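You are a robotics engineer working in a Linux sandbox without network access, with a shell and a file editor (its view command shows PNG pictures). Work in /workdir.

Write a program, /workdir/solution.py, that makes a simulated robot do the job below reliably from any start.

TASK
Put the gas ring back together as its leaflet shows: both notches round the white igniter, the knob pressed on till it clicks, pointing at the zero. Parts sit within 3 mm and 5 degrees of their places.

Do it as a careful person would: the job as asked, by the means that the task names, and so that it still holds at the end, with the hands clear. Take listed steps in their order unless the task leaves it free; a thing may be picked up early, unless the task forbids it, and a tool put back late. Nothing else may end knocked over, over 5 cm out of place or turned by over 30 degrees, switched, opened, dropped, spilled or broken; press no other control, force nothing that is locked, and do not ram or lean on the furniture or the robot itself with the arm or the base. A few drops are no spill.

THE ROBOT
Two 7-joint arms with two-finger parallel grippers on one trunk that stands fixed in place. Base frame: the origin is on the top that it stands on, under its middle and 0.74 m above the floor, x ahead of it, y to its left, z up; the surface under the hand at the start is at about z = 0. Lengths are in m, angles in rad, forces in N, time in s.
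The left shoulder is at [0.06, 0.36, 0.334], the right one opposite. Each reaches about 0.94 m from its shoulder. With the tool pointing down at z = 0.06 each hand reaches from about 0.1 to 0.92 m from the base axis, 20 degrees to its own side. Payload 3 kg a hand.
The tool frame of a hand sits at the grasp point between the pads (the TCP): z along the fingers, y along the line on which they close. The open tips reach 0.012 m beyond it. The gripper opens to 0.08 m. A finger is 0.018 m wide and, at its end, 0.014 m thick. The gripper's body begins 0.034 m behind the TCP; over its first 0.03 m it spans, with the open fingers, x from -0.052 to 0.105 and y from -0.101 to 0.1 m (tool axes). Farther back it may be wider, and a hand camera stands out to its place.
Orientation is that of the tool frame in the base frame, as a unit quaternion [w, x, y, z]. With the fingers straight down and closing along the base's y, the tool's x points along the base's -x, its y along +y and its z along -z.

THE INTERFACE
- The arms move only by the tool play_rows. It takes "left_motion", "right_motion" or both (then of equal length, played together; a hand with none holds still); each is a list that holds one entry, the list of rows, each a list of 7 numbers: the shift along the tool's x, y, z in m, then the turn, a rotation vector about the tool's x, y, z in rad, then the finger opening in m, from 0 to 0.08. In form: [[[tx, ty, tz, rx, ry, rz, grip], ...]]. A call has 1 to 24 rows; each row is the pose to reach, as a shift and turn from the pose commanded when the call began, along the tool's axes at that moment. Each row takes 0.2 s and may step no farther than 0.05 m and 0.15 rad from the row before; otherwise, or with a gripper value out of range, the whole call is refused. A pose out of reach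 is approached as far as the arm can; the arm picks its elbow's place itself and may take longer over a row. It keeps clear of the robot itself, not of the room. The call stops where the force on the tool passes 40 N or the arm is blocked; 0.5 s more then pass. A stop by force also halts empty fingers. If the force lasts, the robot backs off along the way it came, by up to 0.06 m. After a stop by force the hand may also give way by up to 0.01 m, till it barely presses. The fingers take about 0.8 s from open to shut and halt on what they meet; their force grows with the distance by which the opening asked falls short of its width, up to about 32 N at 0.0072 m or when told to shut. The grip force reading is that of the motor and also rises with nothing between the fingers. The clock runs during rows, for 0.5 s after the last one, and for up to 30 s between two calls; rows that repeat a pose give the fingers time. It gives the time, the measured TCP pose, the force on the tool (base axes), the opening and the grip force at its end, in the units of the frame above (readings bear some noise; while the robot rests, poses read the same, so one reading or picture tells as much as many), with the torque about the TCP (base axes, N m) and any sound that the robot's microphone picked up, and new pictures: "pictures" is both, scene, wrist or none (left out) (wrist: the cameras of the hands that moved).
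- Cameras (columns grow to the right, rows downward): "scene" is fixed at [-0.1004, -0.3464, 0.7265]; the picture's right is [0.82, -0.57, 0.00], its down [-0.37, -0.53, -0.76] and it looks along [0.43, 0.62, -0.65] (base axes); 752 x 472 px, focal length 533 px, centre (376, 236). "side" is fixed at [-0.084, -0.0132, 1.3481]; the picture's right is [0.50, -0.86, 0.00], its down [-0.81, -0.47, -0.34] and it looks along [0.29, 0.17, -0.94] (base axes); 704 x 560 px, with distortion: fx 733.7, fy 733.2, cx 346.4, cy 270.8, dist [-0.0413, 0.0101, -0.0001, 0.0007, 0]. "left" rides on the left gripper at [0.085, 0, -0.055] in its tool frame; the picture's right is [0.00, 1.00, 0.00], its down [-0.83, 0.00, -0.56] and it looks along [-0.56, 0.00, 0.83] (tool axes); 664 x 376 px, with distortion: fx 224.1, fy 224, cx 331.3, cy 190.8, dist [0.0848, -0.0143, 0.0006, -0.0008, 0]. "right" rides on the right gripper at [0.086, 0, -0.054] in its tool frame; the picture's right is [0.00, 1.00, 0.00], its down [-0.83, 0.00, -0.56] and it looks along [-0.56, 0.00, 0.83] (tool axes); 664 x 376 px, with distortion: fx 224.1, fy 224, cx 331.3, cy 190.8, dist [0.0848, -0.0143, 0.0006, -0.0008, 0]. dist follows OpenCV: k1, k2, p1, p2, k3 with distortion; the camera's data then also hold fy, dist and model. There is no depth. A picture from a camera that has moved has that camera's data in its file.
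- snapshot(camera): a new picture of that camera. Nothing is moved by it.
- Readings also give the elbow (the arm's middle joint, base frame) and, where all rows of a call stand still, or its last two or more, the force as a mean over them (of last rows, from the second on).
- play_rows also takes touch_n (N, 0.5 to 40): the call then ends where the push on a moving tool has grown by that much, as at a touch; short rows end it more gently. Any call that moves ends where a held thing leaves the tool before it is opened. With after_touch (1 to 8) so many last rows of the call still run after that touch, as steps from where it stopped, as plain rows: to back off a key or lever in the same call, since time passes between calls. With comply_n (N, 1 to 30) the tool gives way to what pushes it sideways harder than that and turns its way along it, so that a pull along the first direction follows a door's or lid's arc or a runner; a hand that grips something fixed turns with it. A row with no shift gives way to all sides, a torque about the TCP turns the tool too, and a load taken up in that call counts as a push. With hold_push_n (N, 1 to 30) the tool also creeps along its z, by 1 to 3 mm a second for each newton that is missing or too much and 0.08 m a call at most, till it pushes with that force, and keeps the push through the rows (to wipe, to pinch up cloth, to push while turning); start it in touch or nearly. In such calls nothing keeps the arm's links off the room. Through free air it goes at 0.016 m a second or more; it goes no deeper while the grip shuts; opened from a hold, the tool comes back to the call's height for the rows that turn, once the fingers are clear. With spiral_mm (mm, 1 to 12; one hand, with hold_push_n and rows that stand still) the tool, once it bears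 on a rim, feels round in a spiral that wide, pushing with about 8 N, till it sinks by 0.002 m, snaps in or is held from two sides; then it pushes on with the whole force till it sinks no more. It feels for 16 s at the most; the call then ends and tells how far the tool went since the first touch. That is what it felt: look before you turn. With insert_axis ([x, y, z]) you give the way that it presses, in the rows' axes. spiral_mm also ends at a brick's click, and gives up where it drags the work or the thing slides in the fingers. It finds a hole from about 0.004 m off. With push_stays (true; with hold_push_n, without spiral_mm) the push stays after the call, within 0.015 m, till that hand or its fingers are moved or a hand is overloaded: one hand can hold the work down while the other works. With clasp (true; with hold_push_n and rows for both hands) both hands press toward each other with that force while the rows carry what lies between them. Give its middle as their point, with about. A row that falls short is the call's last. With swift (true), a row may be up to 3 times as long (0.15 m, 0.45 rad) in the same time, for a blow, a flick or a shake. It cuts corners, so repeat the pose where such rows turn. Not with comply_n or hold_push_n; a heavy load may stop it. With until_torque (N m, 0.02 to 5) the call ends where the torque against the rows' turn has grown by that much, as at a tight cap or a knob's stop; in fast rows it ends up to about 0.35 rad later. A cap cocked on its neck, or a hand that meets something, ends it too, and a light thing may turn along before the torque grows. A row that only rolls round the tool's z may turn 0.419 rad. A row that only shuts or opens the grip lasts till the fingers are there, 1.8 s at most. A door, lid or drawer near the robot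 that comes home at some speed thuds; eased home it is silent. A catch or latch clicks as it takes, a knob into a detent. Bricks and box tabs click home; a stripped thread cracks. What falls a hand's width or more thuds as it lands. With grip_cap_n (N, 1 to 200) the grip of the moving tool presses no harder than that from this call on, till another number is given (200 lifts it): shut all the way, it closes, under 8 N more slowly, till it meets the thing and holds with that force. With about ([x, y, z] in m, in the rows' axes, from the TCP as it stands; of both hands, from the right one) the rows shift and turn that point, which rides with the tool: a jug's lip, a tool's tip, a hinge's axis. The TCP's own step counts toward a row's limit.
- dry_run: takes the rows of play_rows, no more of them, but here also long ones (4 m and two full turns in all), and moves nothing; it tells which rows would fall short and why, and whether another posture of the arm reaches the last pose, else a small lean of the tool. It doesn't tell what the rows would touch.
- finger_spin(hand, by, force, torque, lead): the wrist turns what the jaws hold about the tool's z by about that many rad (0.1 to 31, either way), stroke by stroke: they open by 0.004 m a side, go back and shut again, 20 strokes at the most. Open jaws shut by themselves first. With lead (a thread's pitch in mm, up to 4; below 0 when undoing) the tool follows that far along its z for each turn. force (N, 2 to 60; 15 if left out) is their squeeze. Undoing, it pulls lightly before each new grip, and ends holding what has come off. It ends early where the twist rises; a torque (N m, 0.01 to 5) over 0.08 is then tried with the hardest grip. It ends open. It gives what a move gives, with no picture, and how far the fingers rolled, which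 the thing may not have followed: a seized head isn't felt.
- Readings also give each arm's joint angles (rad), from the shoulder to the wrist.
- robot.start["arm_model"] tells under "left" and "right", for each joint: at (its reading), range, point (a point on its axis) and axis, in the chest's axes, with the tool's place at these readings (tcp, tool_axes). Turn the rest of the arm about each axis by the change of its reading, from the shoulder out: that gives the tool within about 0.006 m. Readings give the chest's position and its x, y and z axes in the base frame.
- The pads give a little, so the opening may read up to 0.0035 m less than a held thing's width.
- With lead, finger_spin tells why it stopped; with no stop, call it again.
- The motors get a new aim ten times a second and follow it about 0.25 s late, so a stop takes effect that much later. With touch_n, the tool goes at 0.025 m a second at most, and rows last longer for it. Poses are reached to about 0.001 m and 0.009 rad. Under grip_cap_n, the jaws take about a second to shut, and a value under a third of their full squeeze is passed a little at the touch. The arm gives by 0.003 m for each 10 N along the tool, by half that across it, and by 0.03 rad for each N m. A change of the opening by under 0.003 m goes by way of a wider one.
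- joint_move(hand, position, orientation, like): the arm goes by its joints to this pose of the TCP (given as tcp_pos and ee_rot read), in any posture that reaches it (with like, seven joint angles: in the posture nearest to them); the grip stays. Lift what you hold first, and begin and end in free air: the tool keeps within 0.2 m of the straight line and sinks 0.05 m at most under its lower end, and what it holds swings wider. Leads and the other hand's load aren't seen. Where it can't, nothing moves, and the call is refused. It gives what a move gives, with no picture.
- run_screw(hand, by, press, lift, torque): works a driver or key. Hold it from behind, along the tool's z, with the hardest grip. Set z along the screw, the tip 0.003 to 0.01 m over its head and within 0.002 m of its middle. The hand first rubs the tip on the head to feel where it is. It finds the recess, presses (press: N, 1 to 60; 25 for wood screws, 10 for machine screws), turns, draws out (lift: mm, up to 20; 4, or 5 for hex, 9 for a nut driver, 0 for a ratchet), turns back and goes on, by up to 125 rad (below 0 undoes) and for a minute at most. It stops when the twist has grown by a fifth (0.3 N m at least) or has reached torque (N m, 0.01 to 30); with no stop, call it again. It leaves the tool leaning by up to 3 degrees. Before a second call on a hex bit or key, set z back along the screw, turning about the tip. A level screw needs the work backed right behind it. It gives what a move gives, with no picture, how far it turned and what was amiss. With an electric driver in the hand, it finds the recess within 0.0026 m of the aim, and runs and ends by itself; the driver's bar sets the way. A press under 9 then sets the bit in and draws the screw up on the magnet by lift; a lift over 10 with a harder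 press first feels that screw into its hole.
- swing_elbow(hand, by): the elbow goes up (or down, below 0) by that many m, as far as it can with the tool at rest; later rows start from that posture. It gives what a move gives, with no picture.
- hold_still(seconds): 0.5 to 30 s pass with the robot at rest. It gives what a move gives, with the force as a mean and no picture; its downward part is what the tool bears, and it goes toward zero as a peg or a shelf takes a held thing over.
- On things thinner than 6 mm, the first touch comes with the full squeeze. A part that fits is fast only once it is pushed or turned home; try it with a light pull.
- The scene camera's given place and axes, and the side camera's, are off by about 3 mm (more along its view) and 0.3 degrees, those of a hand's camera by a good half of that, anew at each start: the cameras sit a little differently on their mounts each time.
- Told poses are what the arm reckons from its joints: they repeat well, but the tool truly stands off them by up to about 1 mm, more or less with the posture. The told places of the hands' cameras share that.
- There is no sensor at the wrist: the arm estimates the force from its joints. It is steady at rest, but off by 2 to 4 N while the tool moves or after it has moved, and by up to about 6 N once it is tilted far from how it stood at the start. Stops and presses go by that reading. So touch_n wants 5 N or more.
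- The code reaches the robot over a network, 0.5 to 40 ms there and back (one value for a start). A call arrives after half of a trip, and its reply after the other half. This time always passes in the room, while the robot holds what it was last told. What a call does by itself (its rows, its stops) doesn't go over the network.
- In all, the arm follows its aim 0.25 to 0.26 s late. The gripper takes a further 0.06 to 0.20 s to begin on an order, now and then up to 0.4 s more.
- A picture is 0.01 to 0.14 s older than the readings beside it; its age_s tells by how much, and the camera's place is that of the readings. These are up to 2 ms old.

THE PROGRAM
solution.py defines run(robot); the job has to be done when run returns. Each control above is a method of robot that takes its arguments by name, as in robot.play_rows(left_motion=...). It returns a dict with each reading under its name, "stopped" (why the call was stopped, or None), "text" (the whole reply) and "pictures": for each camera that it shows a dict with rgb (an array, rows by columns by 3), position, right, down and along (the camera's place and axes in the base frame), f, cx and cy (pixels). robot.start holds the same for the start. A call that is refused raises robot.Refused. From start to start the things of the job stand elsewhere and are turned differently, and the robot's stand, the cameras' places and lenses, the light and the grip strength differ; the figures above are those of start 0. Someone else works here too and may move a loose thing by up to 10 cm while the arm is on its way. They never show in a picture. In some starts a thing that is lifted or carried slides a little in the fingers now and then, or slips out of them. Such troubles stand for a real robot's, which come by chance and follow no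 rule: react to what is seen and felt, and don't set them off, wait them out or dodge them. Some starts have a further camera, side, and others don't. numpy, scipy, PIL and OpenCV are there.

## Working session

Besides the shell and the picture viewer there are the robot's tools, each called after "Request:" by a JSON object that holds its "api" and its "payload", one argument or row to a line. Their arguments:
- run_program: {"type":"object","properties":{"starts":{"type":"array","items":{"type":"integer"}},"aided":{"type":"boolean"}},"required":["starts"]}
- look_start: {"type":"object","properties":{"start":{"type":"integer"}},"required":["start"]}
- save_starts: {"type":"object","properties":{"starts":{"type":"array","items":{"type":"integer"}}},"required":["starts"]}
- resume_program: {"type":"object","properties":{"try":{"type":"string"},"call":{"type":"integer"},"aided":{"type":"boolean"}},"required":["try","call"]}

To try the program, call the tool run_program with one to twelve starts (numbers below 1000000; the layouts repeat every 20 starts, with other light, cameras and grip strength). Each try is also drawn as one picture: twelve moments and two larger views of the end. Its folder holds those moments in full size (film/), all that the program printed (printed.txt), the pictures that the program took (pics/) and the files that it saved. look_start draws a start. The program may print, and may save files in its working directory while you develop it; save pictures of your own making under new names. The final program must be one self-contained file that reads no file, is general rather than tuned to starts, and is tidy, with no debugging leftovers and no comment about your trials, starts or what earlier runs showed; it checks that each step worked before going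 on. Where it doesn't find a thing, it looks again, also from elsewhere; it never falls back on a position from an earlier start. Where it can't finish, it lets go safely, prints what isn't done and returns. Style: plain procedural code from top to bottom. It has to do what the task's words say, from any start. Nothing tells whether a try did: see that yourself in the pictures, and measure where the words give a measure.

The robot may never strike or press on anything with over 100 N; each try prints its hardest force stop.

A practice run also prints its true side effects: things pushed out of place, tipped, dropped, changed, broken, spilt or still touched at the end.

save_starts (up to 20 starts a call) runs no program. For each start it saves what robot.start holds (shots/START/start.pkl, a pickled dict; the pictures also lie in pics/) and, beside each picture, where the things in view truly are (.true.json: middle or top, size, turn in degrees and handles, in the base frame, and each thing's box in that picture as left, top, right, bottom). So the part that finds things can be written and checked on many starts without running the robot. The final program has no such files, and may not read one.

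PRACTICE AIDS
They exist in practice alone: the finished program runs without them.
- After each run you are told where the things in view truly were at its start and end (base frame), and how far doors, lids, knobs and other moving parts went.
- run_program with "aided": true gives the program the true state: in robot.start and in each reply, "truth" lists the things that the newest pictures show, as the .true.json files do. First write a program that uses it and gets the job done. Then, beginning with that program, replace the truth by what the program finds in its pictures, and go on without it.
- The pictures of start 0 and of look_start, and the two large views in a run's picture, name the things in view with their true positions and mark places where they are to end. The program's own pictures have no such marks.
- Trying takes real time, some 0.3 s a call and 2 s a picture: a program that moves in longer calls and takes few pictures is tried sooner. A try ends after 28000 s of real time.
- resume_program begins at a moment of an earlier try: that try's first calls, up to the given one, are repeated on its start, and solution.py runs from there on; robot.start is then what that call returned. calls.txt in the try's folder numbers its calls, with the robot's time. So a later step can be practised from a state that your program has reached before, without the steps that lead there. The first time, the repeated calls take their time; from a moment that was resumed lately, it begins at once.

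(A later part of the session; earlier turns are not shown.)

```bash
cd /workdir && cat src/d_job.py
```

```text
# ---------------------------------------------------------------- finding the things

FOUND, CERTAIN = 0.45, 0.7
TOPPLED = {'crown': ['upturned crown'], 'cap': ['upturned cap'],
           'knob': ['upturned knob', 'knob on edge']}
FLOORS = (0, 0.006, 0.02, 0.04, 0.06, 0.075, 0.09, 0.108)


def look_with_both(world, x, sides, z, pitch):
    paths = {hand: [frame(x, y, z, pitch=pitch * DEG) @ DOWN] for hand, y in zip(HANDS, sides)}
    move(world, paths)
    return [look(world, hand) for hand in HANDS]


def sweep_table(world):
    """Views of the whole table from both hands, in two rows along it."""
    middle = world['poses']['stove'][1, 3]
    views = []
    for x, z, pitch, order in ((0.48, 0.33, 15, 1), (0.32, 0.31, 34, -1)):
        for shift in (0, 0.12, 0.24)[::order]:
            sides = middle + 0.08 + shift, min(middle - 0.4, -0.02) + shift
            views += look_with_both(world, x, sides, z, pitch)
    return views


def survey(world):
    """Find the stove, set the cameras right by it, map the room and find the parts."""
    move(world, {hand: [frame(*world['tools'][hand][:2, 3], 0.36) @ DOWN] for hand in HANDS})
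    views = []
    for sides in ((0.32, -0.16), (0.6, 0.1), (0.0, -0.5)):
        views += look_with_both(world, 0.4, sides, 0.36, 30)
        stove, quality = detect('stove', views, (0.0, -0.7), (0.8, 0.8), {})
        if quality > FOUND:
            break
    else:
        return False
    world['poses']['stove'] = stove
    views += sweep_table(world)
    stove, _ = fit('stove', views, stove, STANDING, {}, calibrate=True)
    world['room'] = map_room(views, stove)
    middle = apply(stove, np.array([0, -0.03, 0.06]))
    close = [view for hand in HANDS for view in look_round(world, middle, 3, [hand])]
    stove, _ = fit('stove', views + close, stove, STANDING, {}, calibrate=True)
    world['poses']['stove'] = stove
    world['room'] = map_room(views, stove)
    low, high = (-0.05, stove[1, 3] - 0.6), (0.75, stove[1, 3] + 0.55)
    for name in ('support', 'pan', 'star', 'cap', 'crown', 'collar', 'knob'):
        pose, quality = detect(name, views, low, high, world['poses'])
        if quality > 0.3:
            world['poses'][name] = pose
    world['first poses'], world['first views'] = dict(world['poses']), views + close
    return True


def is_sunk(shape, pose, others):
    """Whether a thing at this pose would stick in the table or in another thing."""
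    points = apply(raised(pose, 3 * MM), SHAPES[shape]['edges'][:, :3])
    sunk = points[:, 2] < 0
    for other, place in others.items():
        sunk |= inside(SHAPES[other]['solids'], apply(inv(place), points))
    return sunk.mean() > 0.06


def is_in_the_open(world, shape, pose):
    """Whether a thing at this pose would lie in the mapped room and outside its obstacles."""
    middle = apply(pose, np.array([[0, 0, SHAPES[shape]['top'] / 2]]))
    return (abs(middle[0, 1] - world['poses']['stove'][1, 3]) < 0.6
            and overlaps(world['room'], middle)[0] < 0)


def is_borne(shape, pose, height_map):
    """Whether a thing at this pose touches the table or other things on all sides of its middle."""
    points = apply(pose, SHAPES[shape]['edges'][:, :3])
    touching = (points[:, 2] < 3 * MM) | (overlaps(height_map, points) > -3.5 * MM)
    x, y, _ = (points[touching] - points.mean(0)).T
    angles = np.sort(np.arctan2(y, x))
    return touching.any() and np.diff(angles, append=angles[0] + 2 * np.pi).max() < 230 * DEG


def novelty(world, name, shape, pose):
    """A factor that is small where the survey showed the same before the part was moved."""
    first = world['first poses'].get(name, pose)
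    if norm(first[:2, 3] - pose[:2, 3]) < 0.025:
        return 1.0
    _, quality = recognise(shape, world['first views'], pose, KNOWN, {})
    return min(1.0, 1.25 - quality)


def best_lean(shape, views, guess, others):
    """Fit a thing from a level guess and from that guess leaning to each side; returns the best."""
    face = frame(z=SHAPES[shape]['face'])
    leans = [frame(yaw=yaw * DEG, pitch=30 * DEG) @ frame(yaw=-yaw * DEG)
             for yaw in range(0, 360, 45)]
    fits = [fit(shape, views, guess @ face @ lean @ inv(face), LOOSE, others)
            for lean in [np.eye(4)] + leans]
    return max(fits, key=lambda pair: pair[1])[0]


def shows_bore(views, pose, others):
    """Whether the views show the hole in the otherwise plain underside of a knob at this pose."""
    rings = [arc_samples(radius * MM, 0.4 * MM, 0, 2 * np.pi, CREASE) for radius in (4, 7)]
    bore, face = (evidence('knob', views, ring, pose, others).mean() for ring in rings)
    return bore > face + 0.1


def judge_guess(world, name, shape, views, guess):
    """Fit one of a part's shapes, level on the table or leaning above it, as the guess has it.

    Returns the pose and how much speaks for it.
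    """
    others = world['poses']
    spread = LOOSE if guess[2, 3] else STANDING
    pose, quality = recognise(shape, views, guess, spread, others)
    if quality < 0.15:
        return pose, 0.0
    pose, quality = recognise(shape, views, pose, spread, others)
    if quality < 0.25 or is_sunk(shape, pose, others):
        return pose, 0.0
    if shape == 'knob on edge':
        _, by_pointer = recognise(name, views, pose @ ON_EDGE, FIRM, others)
        quality = max(by_pointer, 0.75 * quality * shows_bore(views, pose @ ON_EDGE, others))
    outline = SHAPES[shape]['outline'][:, :3]
    seen = sum(visible(view, pose, outline, others).mean() for view in views)
    quality *= min(1.0, seen / 1.7) * novelty(world, name, shape, pose)
    return pose, quality - 0.04 * (spread is LOOSE) - 0.04 * (shape != name)


def sightings(world, name, views, spot, reach):
    """How a part may lie within reach of a spot: level, toppled, or on or against something.

    Returns (quality, shape, pose), the best first.
    """
    height_map = obstacles(world, None, 5 * MM)
    found = []
    for shape, floor in itertools.product([name] + TOPPLED.get(name, []), FLOORS if views else ()):
        points = SHAPES[shape]['edges'][:, :3]
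        guesses = [guess for guess in likely_poses(shape, views, spot - reach, spot + reach, floor)
                   if is_in_the_open(world, shape, guess)]
        if floor:
            guesses = [guess for guess in guesses
                       if overlaps(height_map, apply(guess, points)).max() > -12 * MM][:3]
        if floor and shape == name:
            guesses = [best_lean(shape, views, guess, world['poses']) for guess in guesses]
        if shape == 'knob on edge':
            guesses += [guess @ frame(yaw=np.pi) for guess in guesses]
        for guess in guesses:
            pose, quality = judge_guess(world, name, shape, views, guess)
            if not floor or is_borne(shape, pose, height_map):
                found.append((quality, shape, pose))
        if shape == name and not floor and any(quality > CERTAIN for quality, _, _ in found):
            break
    return sorted(found, key=lambda sighting: -sighting[0])


def search(world, name):
    """Look for a part round where it was last seen, and then all along the table. Notes its pose
    and returns the name of its shape as it lies, or None.
    """
    near, middle = world['last seen'][:2], world['poses']['stove'][1, 3]
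    spots = [np.array([x, middle + y]) for y in (-0.25, 0.25, 0, -0.45, 0.45) for x in (0.22, 0.45)]
    checked = []
    for spot in [near] + sorted(spots, key=lambda spot: norm(spot - near)):
        views = look_round(world, (*spot, 0.02), 3, distances=(0.3, 0.38))
        for quality, shape, pose in sightings(world, name, views, spot, 0.28):
            point = pose[:3, 3]
            if quality < CERTAIN or shape != name or point[2]:
                if quality < 0.25 or any(norm(point - other) < 0.03 for other in checked):
                    continue
                checked.append(point)
                close = look_round(world, point, 3) + views
                found = sightings(world, name, close[:3], point[:2], SHAPES[name]['radius'] + 0.05)
                quality, shape, pose = found[0] if found else (0.0, shape, pose)
            if quality > FOUND:
                world['poses'][shape] = pose
                return shape
    return None


def sight_stove(world, views):
    """Set the stove, and what is on it, where these close views show it."""
    others = others_than(world, 'stove')
    pose, quality = fit('stove', views, world['first poses']['stove'], KNOWN, others)
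    if quality > 0.35:
        change = pose @ inv(world['poses']['stove'])
        for thing in ['stove'] + world['done']:
            world['poses'][thing] = change @ world['poses'][thing]
    return quality > 0.35


def find_stove_again(world):
    """Look at the stove from farther away, and follow it if it has been moved."""
    middle = world['poses']['stove'][:3, 3]
    views = look_round(world, middle, 3, distances=(0.36, 0.42))
    if views:
        pose, quality = detect('stove', views, middle[:2] - 0.35, middle[:2] + 0.35, {})
        moved = quality > FOUND and abs(shift_between('stove', world['poses']['stove'], pose)).max()
        if moved > 2.5 * MM:
            world['first poses']['stove'] = pose
            sight_stove(world, views)


# ---------------------------------------------------------------- planning

# The leaflet's steps, in mm. seat: the part's place on the stove (y, z). entry: how far above
# it the part first comes near something. drop: how far above its seat it may be let go, already
# guided, where the hand has no room to go lower.
STEPS = {
    'pan': dict(seat=(0, 58), entry=25, drop=0),
    'crown': dict(seat=(0, 64.1), entry=10, drop=0),
    'cap': dict(seat=(0, 79.1), entry=7.5, drop=6),
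    'support': dict(seat=(0, 58), entry=6, drop=0),
    'star': dict(seat=(0, 100.1), entry=8.5, drop=0),
    'collar': dict(seat=(-119, 58.3), entry=7, drop=18),
    'knob': dict(seat=(-119, 66.4), entry=14, drop=0),
}

# Where the fingers may hold each part: the hand's turns in degrees; in mm the spots ahead of and
# beside the part's middle, the fingertips' height and the part's width; the cost of such a grip.
ALL_ROUND, SQUARE, DIAGONAL = range(0, 360, 15), range(0, 360, 90), range(45, 360, 90)
MIDDLE = ((0, 0),)
GRIPS = {
    'pan': [(ALL_ROUND, ((0, 61.2), (0, -61.2)), 4.4, 2.5, 0)],
    'crown': [(ALL_ROUND, MIDDLE, 6, 57, 0)],
    'cap': [(ALL_ROUND, MIDDLE, 4, 57.5, 0)],
    'support': [(SQUARE, ((44.5, 0), (-44.5, 0)), 33, 6, 0)],
    'between arms': [(SQUARE, MIDDLE, 38.5, 41.7, 0)],
    'star': [(DIAGONAL, MIDDLE, 2, 48, 0), (SQUARE, ((36, 0), (-36, 0)), 2, 13.5, 5)],
    'collar': [(ALL_ROUND, MIDDLE, 1.4, 39.5, 0)],
    'knob': [(ALL_ROUND, MIDDLE, 4.5, 35.5, 0), (ALL_ROUND, MIDDLE, 11, 35.5, 3)],
    'upturned crown': [(ALL_ROUND, MIDDLE, 2, 57, 0)],
    'upturned cap': [(ALL_ROUND, MIDDLE, 0.8, 57.5, 0)],
    'upturned knob': [(ALL_ROUND, MIDDLE, 5, 35.5, 0)],
    'knob on edge': [((0, 180), MIDDLE, 9, 35.5, 0)],
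    'hook': [(range(0, 360, 5), ((2, 47), (2, -47)), 6, 62, 0)],
}
# A toppled part is let go at this pitch in degrees and height in mm, and falls toward upright.
TIPPING = {'upturned crown': (105, 23), 'upturned cap': (98, 16), 'upturned knob': (69, 1),
           'knob on edge': (-56, 0)}
MARKED = ('pan', 'crown', 'knob', 'knob on edge')
LOPSIDED = ('pan', 'support', 'star')
PITCHES = (0, 7, 14, 21, 28, 36, 43, -7, -14, -20, -26)
PICK_SLACK, RELEASE_SLACK = 18 * MM, 12 * MM
HOVER, LIFT = 0.06, 0.04
AWKWARD = 12


def seat_of(world, name):
    """Where a part is to end. The star goes where the support really sits."""
    y, z = np.array(STEPS[name]['seat']) * MM
    if name == 'star':
        return world['poses']['support'] @ frame(z=z - STEPS['support']['seat'][1] * MM)
    return world['poses']['stove'] @ frame(0, y, z)


@functools.lru_cache
def grasps(grip):
    """The ways to hold a part, with the tool's pose in the part's frame. Grasps of one kind
    can't be told apart, since the part is symmetric.
    """
    found = []
    for turns, spots, tip, width, cost in GRIPS[grip]:
        for turn, spot, pitch in itertools.product(turns, spots, PITCHES):
            lean = np.sin(pitch * DEG)
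            height = tip + (9 - 8 * abs(lean)) * abs(lean)
            tips = frame(yaw=turn * DEG) @ frame(*np.array([*spot, height]) * MM, 0, pitch * DEG)
            found.append({'tool': tips @ DOWN @ frame(8 * MM * lean, 0, -12 * MM),
                          'kind': (pitch, spot, tip, turn if grip in MARKED else None),
                          'width': width * MM, 'opens': -1 if grip == 'between arms' else 1,
                          'cost': cost / 2 + max(pitch / 20, -pitch / 10)})
    return found


def rate_grasps(world, name, pose, seated=False, grip=None):
    """Each hand's usable grasps of a part at this pose, as {(hand, kind): [(cost, grasp)]}."""
    maps = [obstacles(world, name, margin * MM) for margin in (0, 2.5, 7.5, 17.5)]
    slack, leeway = (RELEASE_SLACK, STEPS[name]['drop'] * MM) if seated else (PICK_SLACK, 0)
    rated = {}
    for grasp in grasps(grip or world['grips'].get(name, name)):
        tool = pose @ grasp['tool']
        points = hand_points(grasp['width'], grasp['width'] + grasp['opens'] * slack)
        cloud, upper = apply(tool, points), points[:, 2] < -0.01
        if cloud[upper, 2].min() < 3 * MM or overlaps(maps[0], cloud).max() > leeway:
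            continue
        close, near, far = (overlaps(height_map, cloud) for height_map in maps[1:])
        drop = np.clip(close.max(), 0, leeway)
        cost = (grasp['cost'] + 300 * drop + 10 * (close.max() > drop)
                + 3 * ((near + 3 * MM * upper).max() > drop)
                + ((far + 8 * MM * upper).max() > drop))
        if seated:
            # The camera has to see the seat past the pan support, and the marks on the part.
            cost += 6 * tool[:2, 0] @ (world['poses']['stove'][:2, 3] - pose[:2, 3])
            cost += 15 * (name in MARKED and grasp['kind'][0] < -10)
        for hand in HANDS:
            gap = pillar_gap(cloud, hand)
            total = cost + reach_cost(hand, tool) + 300 * max(0, 0.01 - gap)
            total += 5 * count_near(world['mishaps'], hand, tool, 0.35)
            total += 10 * forearm_meets(maps[3], hand, tool)
            if total < np.inf and gap > -0.025:
                rated.setdefault((hand, grasp['kind']), []).append((total, grasp))
    return rated


def count_near(marked, hand, tool, angle):
    """How many of the marked (hand, tool pose) pairs differ from this one by under that angle."""
    return sum(hand == other and norm(step_between(pose, tool) * [8, 8, 8, 1, 1, 1]) < angle
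               for other, pose in marked)


def make_plan(name, hand, grasp, aim, target, turn, cost):
    """A plan for one move of a part. turn is that of the symmetric part on its target."""
    return {'name': name, 'hand': hand, 'grasp': grasp['tool'], 'width': grasp['width'],
            'opens': grasp['opens'], 'aim': aim, 'target': target, 'turn': turn, 'cost': cost}
< truncated lines 313-419 >
...       plan = first_workable(world, name, plans)
    if plan is None and name in ('crown', 'collar'):
        plan = plan_drag(world, name)
    return plan


def plan_turn_over(world, shape):
    """A plan that tips a toppled part toward upright or first lays it where that can be done."""
    picks = rate_grasps(world, shape, world['poses'][shape])
    pitch, height = TIPPING[shape]
    tipped = frame(pitch=pitch * DEG)
    tipped[2, 3] = height * MM - apply(tipped, SHAPES[shape]['edges'][:, :3])[:, 2].min()
    spots = [spot for spot in free_spots(world, shape) if spot[0, 0] == 1]
    plans, onward = [], {}
    for spot, yaw in itertools.product(spots[:3], range(0, 360, 20)):
        target = spot @ frame(yaw=yaw * DEG) @ tipped
        places = rate_grasps(world, shape, target)
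        plans += pair_grasps(shape, picks, places, 'table', target)
        onward.update(places)
    return (first_workable(world, shape, plans)
            or first_workable(world, shape, detours(world, shape, picks, onward)))


# ---------------------------------------------------------------- picking and placing

# Where a part that doesn't go in is tried next, in mm along and across the camera's view.
NUDGES = ((0, 0), (0, 0), (1, 0), (-1, 0), (0, 1), (0, -1))
ATTEMPTS = 12


def is_holding(world, plan):
    width = world['reply'][plan['hand'] + '_width']
    return world['holding'] and abs(width - plan['width']) < 5 * MM


def close_in(world, plan):
    """Bring the open fingers round a part in stages, looking at each. Returns the part's pose,
    or None if it isn't where it was thought to be or the hand met something.
    """
    name, hand, grasp = plan['name'], plan['hand'], plan['grasp']
    planned = guess = world['poses'][name]
    others = others_than(world, name)
    # On top of other things, their edges are easily taken for a notch.
    clear_lead = 2 if planned[2, 3] > 0.02 else 0.3
    world['openings'][hand] = min(OPEN, plan['width'] + plan['opens'] * PICK_SLACK)
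    views = []
    if travel(world, hand, raised(planned @ grasp, HOVER)):
        for height in (0.028, 0.0, None):
            views.append(look(world, hand))
            pose, quality = fit(name, views[-1:], guess, LYING, others)
            turned, lead = turn_to_marks(name, views, pose, others)
            change = step_between(guess, turned if lead > clear_lead else pose)
            guess = guess @ pose_of_step(change * [1, 1, 0, 0, 0, 1])
            pose, _ = fit(name, views, guess, LYING, others)
            if quality < 0.35 or abs(shift_between(name, planned, pose)).max() > 0.012:
                break
            if height is None:
                return pose
            ease(world, hand, raised(pose @ grasp, height))
            if world['tools'][hand][2, 3] > (pose @ grasp)[2, 3] + height + 2.5 * MM:
                break
        move(world, {hand: [views[0]['tool']]}, stride=0.012)
    world['mishaps'].append((hand, planned @ grasp))
    return None


def drag(world, plan):
    """Draw a ring toward the middle of the hand by closing the finger that is hooked into it."""
    hand = plan['hand']
    if close_in(world, plan) is not None:
        ease(world, hand, raised(world['tools'][hand], -3 * MM), stride=0.7 * MM)
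        for opening in (0.06, 0.04, 0.02, 0.012):
            set_fingers(world, hand, opening)
        rise(world, hand, HOVER)


def let_go(world, hand):
    """Take the fingers off the part and draw back; returns two views from the way up."""
    slack = -RELEASE_SLACK if world['openings'][hand] else RELEASE_SLACK
    set_fingers(world, hand, world['reply'][hand + '_width'] + slack)
    world['holding'], world['last seen'] = None, world['tools'][hand][:3, 3]
    views = []
    for height in (0.035, 0.05):
        rise(world, hand, height)
        world['openings'][hand] = OPEN
        views.append(look(world, hand))
    return views


def set_down(world, hand, depth=0.3):
    """Lower what the hand holds by touch onto whatever is under it, and let go."""
    tool = world['tools'][hand]
    ease(world, hand, raised(tool, -min(depth, tool[2, 3] - 0.014)), stride=2.5 * MM)
    let_go(world, hand)


def sight_load(world, plan, view, widest_turn=25 * DEG):
    """See how the part now sits in the fingers; tells whether it is still well held."""
    name, gripped = plan['name'], plan['gripped']
    others, guess = others_than(world, name), view['tool'] @ gripped
    steady, steady_quality = fit(name, [view], guess, FIRM, others, inv(gripped))
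    spread = DROOPING if name == 'pan' else SLID
    slid, slid_quality = recognise(name, [view], guess, spread, others, inv(gripped))
    turned = name in MARKED and abs(step_between(steady, slid)[5]) > 4 * DEG
    has_slid = slid_quality > steady_quality + (0 if turned else 0.07)
    held = inv(view['tool']) @ (slid if has_slid else steady)
    slide = step_between(plan['grasp'], inv(held))
    if (not is_holding(world, plan) or max(slid_quality, steady_quality) < 0.25
            or norm(slide[:3]) > 12 * MM or norm(slide[3:]) > widest_turn):
        return False
    plan['held'], plan['gripped'] = held, held if has_slid else gripped
    view['load'] = {name: view['tool'] @ held}
    return True


def pick(world, plan):
    """Grip and lift a part, and note its pose in the tool frame as plan['held']; tells whether
    that worked. Round parts are held gently, so that they can't be squeezed out, and the heavy
    support is set down again if it sags.
    """
    name, hand = plan['name'], plan['hand']
    pose = close_in(world, plan)
    if pose is None:
        return False
    set_fingers(world, hand, 0 if plan['opens'] > 0 else plan['width'] + 8 * MM,
                FULL_SQUEEZE if name in LOPSIDED else GENTLE_SQUEEZE)
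    world['holding'], world['heard'] = hand, ''
    view = look(world, hand)
    pose, quality = fit(name, [view], pose, GRIPPED, others_than(world, name),
                        inv(pose) @ view['tool'])
    plan['held'] = plan['gripped'] = inv(view['tool']) @ pose
    if not is_holding(world, plan) or quality < 0.3:
        world['mishaps'].append((hand, view['tool']))
        let_go(world, hand)
        return False
    widest_turn = (4 if name == 'support' and plan['opens'] > 0 else 25) * DEG
    if rise(world, hand, LIFT) and sight_load(world, plan, look(world, hand), widest_turn):
        return True
    if world['holding']:
        set_down(world, hand, world['tools'][hand][2, 3] - view['tool'][2, 3])
    return False


def carry(world, plan, pose):
    """Take the lifted part to this pose; tells whether it arrived in the fingers."""
    hand, held = plan['hand'], plan['held']
    for path in loaded_routes(world, plan, held, world['tools'][hand], pose @ inv(held)):
        if can_follow(world, hand, path):
            return follow(world, hand, path, 0.03) and is_holding(world, plan)
    return False


def watch(world, plan, views):
    """Add a view of the held part over the stove to the list; tells whether both were seen."""
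    views.append(look(world, plan['hand']))
    recent = views[:2] + views[2:][-2:]
    world['poses'].pop(plan['name'], None)
    if not sight_load(world, plan, views[-1]) or not sight_stove(world, recent):
        return False
    if plan['name'] == 'star':
        world['poses']['support'], _ = fit('support', recent, seat_of(world, 'support'), KNOWN,
                                           others_than(world, 'support'))
    world['poses'].update(views[-1]['load'])
    return True


def goal_of(world, plan):
    return seat_of(world, plan['name']) @ plan['turn']


def release_height(world, plan):
    """How far above its seat the part is when the hand has no more room to go down."""
    points = hand_points(plan['width'], plan['width'] + plan['opens'] * RELEASE_SLACK)
    cloud = apply(goal_of(world, plan) @ inv(plan['held']), points)
    depth = overlaps(obstacles(world, plan['name'], 2.5 * MM), cloud).max()
    return np.clip(depth, 0, STEPS[plan['name']]['drop'] * MM)


def line_up(world, plan, views, heights):
    """Bring the held part to these heights in mm over where it enters its seat, correcting by
    sight, and stay at the last till it is well over it. Tells whether it was seen all the way.
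    """
    name = plan['name']
    for height in heights + heights[-1:] * 3:
        lift = max(STEPS[name]['entry'] * MM, release_height(world, plan)) + height * MM
        ease(world, plan['hand'], raised(goal_of(world, plan), lift) @ inv(plan['held']))
        if not watch(world, plan, views):
            return False
        miss = shift_between(name, raised(goal_of(world, plan), lift), world['poses'][name])
        if height == heights[-1] and abs(miss).max() < 1.2 * MM:
            break
    return True


def has_clicked(world):
    return world['heard'].rfind('snap') > world['heard'].rfind('pop')


def press_knob(world, hand):
    """Press the knob on, a little harder each time; tells whether it clicked."""
    for _ in range(3):
        if not has_clicked(world):
            ease(world, hand, raised(world['tools'][hand], -3 * MM), stride=0.6 * MM)
    return has_clicked(world)


def lower(world, plan, nudge):
    """Lower the lined-up part by touch; tells whether it is home."""
    name, hand, held = plan['name'], plan['hand'], plan['held']
    goal, stop = goal_of(world, plan), release_height(world, plan)
    tool = goal @ inv(held)
    tool[:2, 3] += tool[:2, :2] @ nudge * MM
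    heights = [max(stop, STEPS[name]['entry'] * MM) + 1.5 * MM]
    heights += [(stop or -0.5 * MM) + rest * MM for rest in (1.5, 1, 0.5, 0)]
    set_fingers(world, hand, world['openings'][hand])
    move(world, {hand: [raised(tool, height) for height in heights]}, stride=2 * MM, touch_n=8)
    view = look(world, hand)
    pose, quality = fit(name, [view], view['tool'] @ held, SEATED, others_than(world, name))
    gap = shift_between(name, goal, pose)[:, 2].max() - stop
    if name == 'knob':
        return gap < 7 * MM and press_knob(world, hand)
    return quality > 0.25 and gap < 3.2 * MM


def place(world, plan):
    """Take the held part to its seat; tells whether it got home."""
    views = []
    over = raised(goal_of(world, plan), STEPS[plan['name']]['entry'] * MM + LIFT)
    if not carry(world, plan, over) or not watch(world, plan, views):
        return False
    for attempt, nudge in enumerate(NUDGES):
        if not line_up(world, plan, views, (8, 3) if attempt else (20, 10, 5, 3)):
            return False
        if lower(world, plan, nudge):
            return True
        rise(world, plan['hand'], 8 * MM)
    return False


def lay_down(world, plan, pose):
    """Put the lifted part down at this pose; tells whether it got there."""
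    hand = plan['hand']
    if not carry(world, plan, raised(pose, LIFT)):
        return False
    sight_load(world, plan, look(world, hand))
    if ease(world, hand, raised(pose, 3 * MM) @ inv(plan['held'])):
        ease(world, hand, raised(pose, -0.5 * MM) @ inv(plan['held']), stride=0.7 * MM)
    let_go(world, hand)
    return True


def is_home(world, name):
    miss = step_between(seat_of(world, name), world['poses'][name])
    miss[5] = wrapped(miss[5], SHAPES[name]['symmetry'] or DEG)
    return norm(miss[:3]) < 2.6 * MM and norm(miss[3:]) < 3 * DEG


def is_seated(world, name, views):
    """Whether these views show the part on its seat."""
    if not views:
        return False
    world['poses'][name] = seat_of(world, name)
    sight_stove(world, views)
    others = others_than(world, name)
    locate = recognise if name == 'knob' else fit
    pose, quality = locate(name, views, seat_of(world, name), SEATED, others)
    if name == 'pan':
        turned, lead = turn_to_marks(name, views, pose, others)
        pose = turned if lead > 1 else pose
    world['poses'][name] = pose
    if name == 'knob':
        return quality > 0.33 and is_home(world, name) and has_clicked(world)
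    return quality > FOUND and is_home(world, name)


def carry_out(world, plan):
    """Do what the plan says; tells whether the part is on its seat after it."""
    name, hand = plan['name'], plan['hand']
    origin, target = world['poses'][name], plan['target'] @ plan['turn']
    if plan['aim'] == 'drag':
        drag(world, plan)
    elif not pick(world, plan):
        return False
    elif plan['aim'] == 'table':
        lay_down(world, plan, target)
    elif place(world, plan):
        views = let_go(world, hand)
        if name == 'pan':
            # From where the hand is, the burner may hide the notch.
            views += look_round(world, target[:3, 3], 3, distances=(0.18, 0.22, 0.28))
        return (is_seated(world, name, views)
                or is_seated(world, name, look_round(world, target[:3, 3], 3)))
    if is_holding(world, plan):
        world['mishaps'].append((hand, target @ plan['grasp']))
        if not (rise(world, hand, LIFT) and lay_down(world, plan, origin)) and world['holding']:
            set_down(world, hand)
        world['poses'][name] = origin
        find_stove_again(world)
    return False


def fit_part(world, name):
    """Do one step of the leaflet, trying again where it goes wrong; tells whether it is done.

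    Every other try holds the support at its middle, with the fingers spread between two arms.
    """
    world['mishaps'], world['last seen'] = [], world['poses']['stove'][:3, 3]
    for attempt in range(ATTEMPTS):
        world['grips'] = {'support': 'between arms'} if attempt % 2 else {}
        shape = name if name in world['poses'] else search(world, name)
        if shape is None:
            return False
        if shape == name != 'knob' and is_home(world, name):
            return True
        world['last seen'] = world['poses'][shape][:3, 3]
        plan = plan_step(world, name) if shape == name else plan_turn_over(world, shape)
        if plan and carry_out(world, plan):
            return True
        world['poses'].pop(shape, None)
    return False


def assemble(world):
    if survey(world):
        for name in STEPS:
            if not fit_part(world, name):
                break
            world['done'].append(name)


def run(robot):
    world = {'robot': robot, 'reply': robot.start, 'heard': '', 'holding': None,
             'poses': {}, 'done': [], 'openings': dict.fromkeys(HANDS, OPEN),
             'tools': {hand: measured_tool(robot.start, hand) for hand in HANDS},
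             'mounts': dict.fromkeys(HANDS, CAMERA_MOUNT)}
    try:
        assemble(world)
    except robot.Refused as refusal:
        print('The robot refused a move:', refusal)
    for hand in sorted(HANDS, key=lambda hand: world['tools'][hand][2, 3]):
        if world['holding'] == hand:
            set_down(world, hand)
        if 'room' in world:
            park(world, hand)
    missing = [name for name in STEPS if name not in world['done']]
    print('Not fitted: ' + ', '.join(missing) if missing else 'The gas ring is back together.')
```

```bash
cd /workdir && sed -n 313,420p src/d_job.py
```

```text
def pair_grasps(name, picks, places, aim, target, extra=0.0):
    """Plans with grasps that serve both ends, the cheapest first."""
    plans = [make_plan(name, hand, grasp, aim, target, final['tool'] @ inv(grasp['tool']),
                       first + second + extra)
             for (hand, kind), choices in picks.items() for first, grasp in choices
             for second, final in places.get((hand, kind), [])]
    return sorted(plans, key=lambda plan: plan['cost'])


def free_spots(world, name):
    """Poses for laying a part down: just beside where it is, or where a larger one lay."""
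    shape = SHAPES[name]
    spots = [pose[:2, 3] for other, pose in world['first poses'].items()
             if other in world['done'] + [name] and SHAPES[other]['radius'] >= shape['radius']]
    spots += [world['poses'][name][:2, 3] + 0.035 * np.array([np.cos(a), np.sin(a)])
              for a in np.arange(0, 360, 45) * DEG]
    poses = [frame(*spot, 0, yaw) for spot in spots
             if name not in ('cap', 'collar') or norm(spot - world['poses'][name][:2, 3]) > 0.02
             for yaw in np.arange(0, max(shape['symmetry'] - DEG, DEG), 45 * DEG)]
    height_map = obstacles(world, name, 10 * MM)
    return [pose for pose in poses if overlaps(height_map, apply(pose, shape['cover'])).max() < -0.5
            and pillar_gap(apply(pose, shape['cover']), None) > 0.01]


def least_cost(rated):
    return min((cost for choices in rated.values() for cost, _ in choices), default=np.inf)


def detours(world, name, picks, places):
    """Plans that lay a part down where it can be taken with a better grasp or the other hand."""
    good_enough = least_cost(picks) + least_cost(places) + 6
    plans = []
    for spot in free_spots(world, name):
        if good_enough == np.inf or sum(plan['cost'] < good_enough for plan in plans) > 2:
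            break
        there = rate_grasps(world, name, spot)
        for onward in pair_grasps(name, there, places, 'seat', None)[:1]:
            plans += pair_grasps(name, picks, there, 'table', spot, onward['cost'] + 2)
    return plans


def loaded_routes(world, plan, held, start, end):
    """Low routes for the hand with the part held at this pose in the tool frame."""
    part = apply(held, SHAPES[plan['name']]['edges'][:, :3])
    return routes(plan['hand'], start, end, np.vstack([hand_points(plan['width']), part]),
                  obstacles(world, plan['name'], 10 * MM), slopes=(1,))


def first_workable(world, name, plans):
    """The cheapest of the plans that the arm can follow from here to the end."""
    height_map = obstacles(world, name, 10 * MM)
    failed = []
    for plan in sorted(plans, key=lambda plan: plan['cost']):
        hand, grasp = plan['hand'], plan['grasp']
        start, end = world['poses'][name] @ grasp, plan['target'] @ plan['turn'] @ grasp
        if count_near(failed, hand, start, 0.13) or count_near(failed, hand, end, 0.13):
            continue
        make_way(world, hand, [start, end])
        path = empty_route(world, hand, raised(start, HOVER), height_map)
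        if not can_follow(world, hand, path + [start]):
            failed.append((hand, start))
            continue
        onward = loaded_routes(world, plan, inv(grasp), raised(start, LIFT), raised(end, HOVER))
        if can_follow(world, hand, path + next(onward) + [end]):
            return plan
        failed.append((hand, end))
    return None


def within_reach(world, name, rated, pose):
    """Of each hand's best grasps at this pose, those that the robot says it can get to."""
    height_map = obstacles(world, name, 10 * MM)
    kept = {}
    for hand in HANDS:
        choices = [(cost, key, grasp) for key in rated if key[0] == hand
                   for cost, grasp in rated[key]]
        for cost, key, grasp in sorted(choices, key=lambda choice: choice[0])[:35]:
            tool = pose @ grasp['tool']
            make_way(world, hand, [tool])
            path = empty_route(world, hand, raised(tool, 0.09), height_map)
            if can_follow(world, hand, path + [tool]):
                kept.setdefault(key, []).append((cost, grasp))
    return kept


def plan_drag(world, name):
    """A plan to hook a fingertip into a ring that lies too tight to be gripped."""
    pose = world['poses'][name]
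    plans = [make_plan(name, hand, grasp, 'drag', pose, np.eye(4), cost - kind[0] / 10)
             for (hand, kind), choices in rate_grasps(world, name, pose, grip='hook').items()
             for cost, grasp in choices if kind[0] > 10]
    return first_workable(world, name, plans)


def plan_step(world, name):
    """A plan that takes a part to its seat or, where that is awkward, to a better place first."""
    seat = seat_of(world, name)
    picks = rate_grasps(world, name, world['poses'][name])
    places = rate_grasps(world, name, seat, seated=True)
    plans = pair_grasps(name, picks, places, 'seat', seat)
    plan = first_workable(world, name, [plan for plan in plans if plan['cost'] < AWKWARD])
    if plan is None:
        places = within_reach(world, name, places, seat)
        plans = pair_grasps(name, picks, places, 'seat', seat) + detours(world, name, picks, places)
        plan = first_workable(world, name, plans)
    if plan is None and name in ('crown', 'collar'):
```

```bash
cd /workdir && cat dev/hooks.py; ls runs/032_start74; grep -n -i "crown" runs/032_start74/log.txt | cut -c1-220 | head -80
```

```text
# ================= dev hooks
import os as _os, resource as _rs, pickle as _pk, sys as _sys, time as _time, traceback as _tb
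_NM={'stove':'gas ring','pan':'drip pan','crown':'burner crown','cap':'burner cap','support':'pan support','star':'coffee pot star','collar':'knob collar','knob':'gas knob'}
_D={'views':[],'fits':[],'log':[],'name':'stove','w':None,'plans':[]}
def _log(*a):
    w=_D['w'];_D['log'].append('%5.0f '%(w['reply']['clock'] if w and 'reply' in w else 0)+' '.join(str(x) for x in a))
def _p6(p):
    e=Rotation.from_matrix(p[:3,:3]).as_euler('ZYX')/DEG
    return '(%.1f %.1f %.1f|%.1f %.1f %.1f)'%(*(p[:3,3]/MM),*e)
def _s6(a,b): return '[%.2f %.2f %.2f|%.2f %.2f %.2f]'%tuple(step_between(a,b)/SPREAD_UNITS)
class _Spy:
    def __init__(s,r): s.r=r;s.start=r.start;s.Refused=r.Refused;s.n=0
    def __getattr__(s,k):
        f=getattr(s.r,k)
        def g(**kw):
            r=f(**kw);s.n+=1
            if k=='snapshot':
                if 'heard' in r['text']: _log('CALL',s.n,'snapshot',r['text'][:200])
                _D.update({'ring':t['centre'] for t in r.get('truth',[]) if t['name']=='gas ring'})
                _D['truth']=[t for t in r.get('truth',[]) if t['name']==_NM[_D['name']]]
            elif k=='dry_run':
                if 'short' in r['text']: _log('DRY',r['text'][:330])
            else:
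                ex=[l for l in r['text'].split('\n') if l and 'joints allow' not in l and 'stops so far' not in l and not l.startswith(('clock','left_','right_','chest'))]
                h='left' if 'left_motion' in kw or kw.get('hand')=='left' else 'right'
                if ex or r['stopped']: _log('CALL',s.n,k,h,r[h+'_ft_force'],r[h+'_width'],' | '.join(ex)[:400])
            return r
        return g
def _wrap(fn,after):
    f=globals()[fn]
    def g(*a,**k):
        r=f(*a,**k);after(r,*a,**k);return r
    globals()[fn]=g
def _a_look(v,w,h):
    _D['w']=w;v['id']=len(_D['views']);v['truth']=_D.get('truth');v['call']=w['robot'].n
    _os.makedirs('views',exist_ok=True);np.savez('views/%d.npz'%v['id'],image=v['image'].astype(np.float16),valid=v['valid'])
    _D['views'].append({k:x for k,x in v.items() if k not in('image','valid','open','mounts')})
def _tr(v): return ' '.join('T(%s y%s t%s z%s)'%(t['centre'][:2],t['yaw'],t['tilt'],t['foot_top_z'][0]) for t in v.get('truth') or [])
def _a_fit(r,name,views,pose,spread,others,axes=None,calibrate=False):
    who=_sys._getframe(2).f_code.co_name
    if who in ('recognise','<genexpr>','<listcomp>'): return
    _D['fits'].append((who,name,[v['id'] for v in views],pose,r[0],r[1],dict(others)))
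    _log('  f%d'%(len(_D['fits'])-1),who,name,'v%d/%d'%(views[-1]['id'],len(views)),'q%.2f'%r[1],_s6(pose,r[0]),_p6(r[0]) if who in('pick','close_in','survey') else '',_tr(views[-1]) if who in('pick','close_in') else '')
    if calibrate: _log('MOUNT',*[_s6(CAMERA_MOUNT,views[0]['mounts'][h]) for h in HANDS])
def _a_rec(r,name,views,pose,spread,others,*a):
    who=_sys._getframe(2).f_code.co_name
    if who in('detect','judge_guess','novelty'): return
    _D['fits'].append((who,name,[v['id'] for v in views],pose,r[0],r[1],dict(others)))
    _log('  f%d'%(len(_D['fits'])-1),who,name,'v%d/%d'%(views[-1]['id'],len(views)),'q%.2f'%r[1],_s6(pose,r[0]),_tr(views[-1]))
def _a_detect(r,name,views,low,high,others,*a,**k):
    if r[0] is not None: _D['fits'].append(('detect',name,[v['id'] for v in best_views(name,views,r[0],others,3)],r[0],r[0],r[1],dict(others)))
    _log('  f%d'%(len(_D['fits'])-1),'detect',name,'q%.2f'%r[1],_p6(r[0]) if r[0] is not None else None)
def _a_sight(r,w,name,views,spot,reach):
    if not r: return _log('  sightings none')
    q,sh,p=r[0];_D['fits'].append(('sightings',sh,[v['id'] for v in views],p,p,q,dict(w['poses'])))
    _log('  f%d'%(len(_D['fits'])-1),'sightings',sh.replace(' ','_'),'v%d'%views[0]['id'],'q%.2f'%q,_p6(p),max((_tr(v) for v in views),key=len),' '.join('%s:%.2f'%(s[:4],q) for q,s,x in r[1:] if q>.3 and (s!=sh or norm(x[:3,3]-p[:3,3])>.02))[:40])
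def _a_plan(r,w,name,*a):
    if r is None: return _log('PLAN',name,None)
    h,g,goal=r['hand'],r['grasp'],r['target']@r['turn'];f=lambda t:'r%.3f tw%.0f yaw%.0f'%(arm_coordinates(h,t)[1],arm_coordinates(h,t)[3]/DEG,np.arctan2(-t[1,0],-t[0,0])/DEG)
    _log('PLAN',name.replace(' ','_'),h,'call',w['robot'].n,'pitch %.0f'%(arm_coordinates(h,goal@g)[4]/DEG+.3),f(w['poses'][name]@g),'->',f(goal@g),'cost %.1f'%r['cost'],_p6(goal),'w%.0f'%(r['width']/MM),'J'+','.join('%.1f'%a for a in w['reply'][h+'_joint angles']),r['aim'])
def _a_watch(r,w,plan,views):
    name=plan['name'];_D['views'][-1]['load']=views[-1]['load']
    if not r: return _log(' WATCH lost',w['reply'][plan['hand']+'_width'])
    e='';t=_D['views'][-1].get('truth')
    if t and 'ring' in _D:
        rel=apply(inv(w['poses']['stove'])@w['poses'][name],np.array([0,0,SHAPES[name]['top']/2]))
        tr=np.array(t[0]['centre'])-[_D['ring'][0]+.016,_D['ring'][1],0]
        e='ERR %.1f %.1f %.1f y%.0f t%.0f'%(*((rel-[-tr[1],tr[0],tr[2]])/MM),t[0]['yaw'],t[0]['tilt'])
    old=plan.get('_held');plan['_held']=plan['held'];d=abs(shift_between(name,old,plan['held'])).max()
    _log(' watch',name,'c%d'%w['robot'].n,_p6(inv(goal_of(w,plan))@w['poses'][name]),'SLIDE '+_s6(np.eye(4),plan['held']@inv(old)) if d>1.5*MM else '',e)
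def _a_pick(r,w,p):
    p['_held']=p.get('held');h=p['hand']
    _log('PICK',p['name'].replace(' ','_'),_s6(p['grasp'],inv(p['held'])) if r else None,w['reply'][h+'_width'],w['reply'][h+'_gripper_force'])
_wrap('look',_a_look);_wrap('fit',_a_fit);_wrap('recognise',_a_rec);_wrap('detect',_a_detect);_wrap('plan_step',_a_plan);_wrap('plan_turn_over',_a_plan);_wrap('sightings',_a_sight);_wrap('watch',_a_watch);_wrap('pick',_a_pick)
_wrap('lower',lambda r,w,p,*a:_log('LOWER',p['name'],bool(r),_tr(_D['views'][-1])))
_wrap('carry',lambda r,w,p,*a:r or _log('CARRYFAIL',_p6(w['tools'][p['hand']])[:18],w['reply'][p['hand']+'_width']))
_wrap('lay_down',lambda r,w,p,*a:_log('LAID',r))
_wrap('search',lambda r,w,n,*a:_log('SEARCH',r,_p6(w['poses'][r]) if r else '',_tr(_D['views'][-1])))
_wrap('is_seated',lambda r,w,n,*a:_log('LETGO',n,bool(r),_p6(inv(seat_of(w,n))@w['poses'][n]) if n in w['poses'] else None))
_ut=untwist
def untwist(w,h,t):
    j=lambda:','.join('%.1f'%a for a in w['reply'][h+'_joint angles']);a=j();z=w['tools'][h][2,3];_ut(w,h,t);_log('UNTW',h[0],'z%.2f'%z,a,'>',j())
_fp=fit_part
def fit_part(w,name):
    _D['name']=name;r=_fp(w,name);_log('DONE',name,r);return r
_run=run
def run(robot):
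    t=_time.process_time()
    try: _run(_Spy(robot))
    except Exception: _log('EXC',_tb.format_exc());print('EXC')
    finally:
        _log('END cpu %.0f rss %d'%(_time.process_time()-t,_rs.getrusage(_rs.RUSAGE_SELF).ru_maxrss/1024))
        open('log.txt','w').write('\n'.join(_D['log'])+'\n')
        w=_D['w'] or {}
        _pk.dump({'views':_D['views'],'fits':_D['fits'],'mounts':w.get('mounts'),'room':w.get('room'),'poses':w.get('poses'),'first poses':w.get('first poses'),'nfirst':len(w.get('first views',[]))},open('dev.pkl','wb'))
calls.txt
dev.pkl
film
film.png
log.txt
pics
printed.txt
solution.py
views
10:   64   f7 detect crown q0.67 (442.9 192.8 0.0|85.9 0.0 0.0)
51:  208 PLAN crown left call 106 pitch 0 r0.418 tw109 yaw41 -> r0.462 tw-41 yaw-135 cost 4.6 (361.0 9.4 64.0|-90.1 -0.0 -0.1) w57 J-0.9,-0.6,0.6,2.6,0.4,1.2,-1.1 seat
52:  215   f37 close_in crown v36/1 q0.75 [-0.32 0.05 0.47|-0.01 -0.01 -0.15] (442.8 192.5 0.5|85.7 -0.0 -0.0) 
53:  215   f38 close_in crown v36/1 q0.74 [-0.01 0.01 0.47|-0.01 -0.00 -0.00] (442.8 192.5 0.5|85.7 -0.0 -0.0) 
54:  217   f39 close_in crown v37/1 q0.72 [0.12 0.17 0.81|-0.02 -0.01 0.07] (442.7 192.6 0.8|85.8 -0.0 -0.0) 
55:  217   f40 close_in crown v37/2 q0.77 [-0.24 0.12 1.01|-0.03 -0.02 -0.06] (442.5 192.4 1.0|85.7 -0.0 -0.0) 
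56:  220   f41 close_in crown v38/1 q0.71 [-0.04 -0.32 0.54|-0.01 0.02 -0.07] (443.0 192.5 0.5|85.7 0.0 -0.0) 
57:  220   f42 close_in crown v38/3 q0.74 [-0.13 0.28 0.78|-0.01 0.00 0.00] (442.7 192.4 0.8|85.7 0.0 -0.0) 
58:  223   f43 pick crown v39/1 q0.66 [-0.15 -0.03 -0.02|-0.00 0.06 0.05] (442.7 192.3 0.8|85.8 0.1 -0.0) 
59:  225   f44 sight_load crown v40/1 q0.68 [-0.03 0.00 -0.02|-0.01 0.13 -0.03]  
60:  225   f45 sight_load crown v40/1 q0.66 [0.16 -0.26 -0.28|-0.05 0.24 -0.11] 
61:  225 PICK crown [0.53 -0.27 -0.10|-0.21 -0.08 -0.06] 0.0568 7.0
62:  236   f46 sight_load crown v41/1 q0.72 [-0.06 -0.01 -0.05|0.10 0.22 -0.08]  
63:  236   f47 sight_load crown v41/1 q0.79 [0.43 -0.41 -0.53|0.13 0.20 -0.01] 
65:  236  watch crown c123 (0.3 -1.0 49.1|0.1 -0.1 0.3)  
66:  238   f49 sight_load crown v42/1 q0.80 [0.01 0.03 -0.00|0.03 -0.04 0.05]  
67:  238   f50 sight_load crown v42/1 q0.80 [0.05 0.04 -0.01|0.07 -0.09 0.11] 
69:  238  watch crown c125 (-0.2 0.4 30.0|0.1 0.1 -0.1)  
70:  240   f52 sight_load crown v43/1 q0.81 [0.01 0.02 -0.01|0.02 -0.01 0.03]  
71:  240   f53 sight_load crown v43/1 q0.81 [0.08 -0.04 -0.07|0.03 -0.02 0.06] 
73:  240  watch crown c127 (-0.0 0.2 20.2|0.1 0.1 -0.1)  
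74:  241   f55 sight_load crown v44/1 q0.82 [0.02 0.03 0.00|0.01 -0.04 0.04]  
75:  241   f56 sight_load crown v44/1 q0.81 [0.02 0.07 0.02|0.05 -0.08 0.09] 
77:  241  watch crown c129 (0.3 -0.3 14.7|-0.2 0.1 0.2)  
78:  243   f58 sight_load crown v45/1 q0.82 [0.02 0.03 -0.00|0.03 0.00 0.05]  
79:  243   f59 sight_load crown v45/1 q0.82 [0.09 0.00 -0.05|0.07 -0.05 0.11] 
81:  243  watch crown c131 (0.2 -0.1 13.4|-0.2 0.1 0.2)  
83:  246   f61 lower crown v46/1 q0.81 [0.04 0.01 -0.03|0.04 -0.01 0.09]  
84:  246 LOWER crown False 
85:  248   f62 sight_load crown v47/1 q0.79 [0.01 0.02 -0.00|0.04 -0.02 0.04]  
86:  248   f63 sight_load crown v47/1 q0.79 [0.08 0.06 -0.03|0.13 -0.09 0.14] 
88:  248  watch crown c137 (-0.7 0.6 18.3|0.1 -0.1 -0.1)  
89:  249   f65 sight_load crown v48/1 q0.81 [0.03 0.04 -0.00|0.05 -0.02 0.06]  
90:  249   f66 sight_load crown v48/1 q0.82 [0.11 0.01 -0.05|0.09 -0.07 0.12] 
92:  249  watch crown c139 (-0.6 -0.2 13.1|0.1 -0.1 -0.1)  
94:  252   f68 lower crown v49/1 q0.81 [0.06 -0.02 0.00|-0.07 -0.14 0.04]  
95:  252 LOWER crown False 
96:  254   f69 sight_load crown v50/1 q0.78 [0.03 -0.01 -0.00|-0.05 -0.07 0.01]  
97:  254   f70 sight_load crown v50/1 q0.79 [0.15 -0.07 -0.05|-0.09 -0.19 0.06] 
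99:  254  watch crown c145 (-1.2 -0.1 17.7|0.2 -0.0 0.0)  
100:  256   f72 sight_load crown v51/1 q0.80 [0.04 -0.01 0.01|-0.08 -0.10 0.01]  
101:  256   f73 sight_load crown v51/1 q0.79 [0.06 -0.02 0.01|-0.11 -0.16 0.03] 
103:  256  watch crown c147 (0.1 -0.5 13.7|0.2 -0.1 -0.0)  
105:  259   f75 lower crown v52/1 q0.81 [0.12 -0.10 -0.08|0.05 0.01 0.04]  
106:  259 LOWER crown False 
107:  261   f76 sight_load crown v53/1 q0.80 [0.03 0.02 0.00|0.02 -0.01 0.03]  
108:  261   f77 sight_load crown v53/1 q0.80 [0.11 -0.01 -0.04|0.05 -0.06 0.09] 
110:  261  watch crown c153 (-0.2 -0.3 17.6|0.2 0.1 0.1)  
111:  262   f79 sight_load crown v54/1 q0.82 [0.03 0.03 0.01|0.03 -0.05 0.05]  
112:  262   f80 sight_load crown v54/1 q0.82 [-0.02 0.11 0.07|0.07 -0.09 0.09] 
114:  262  watch crown c155 (-0.1 -0.0 13.4|0.2 0.0 0.1)  
116:  265   f82 lower crown v55/1 q0.81 [0.05 -0.02 0.05|-0.15 -0.20 0.03]  
117:  265 LOWER crown False 
118:  267   f83 sight_load crown v56/1 q0.79 [0.06 -0.05 0.03|-0.15 -0.16 0.01]  
119:  267   f84 sight_load crown v56/1 q0.79 [0.14 -0.12 0.01|-0.27 -0.29 0.02] 
121:  267  watch crown c161 (-0.5 -0.8 18.3|0.2 0.0 -0.6)  
122:  269   f86 sight_load crown v57/1 q0.81 [0.07 -0.03 0.03|-0.12 -0.16 0.02]  
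123:  269   f87 sight_load crown v57/1 q0.82 [0.20 -0.12 -0.03|-0.20 -0.32 0.08] 
125:  269  watch crown c163 (0.3 0.1 12.9|0.2 -0.0 -0.0)  
126:  273   f89 lower crown v58/1 q0.79 [0.00 0.05 0.07|-0.06 -0.15 0.05]  
127:  273 LOWER crown True 
129:  278   f91 is_seated crown v60/2 q0.86 [0.37 1.02 0.00|0.17 0.21 -0.24]  
130:  278 LETGO crown True (0.4 1.0 0.0|-0.2 0.2 0.2)
131:  278 DONE crown True
```

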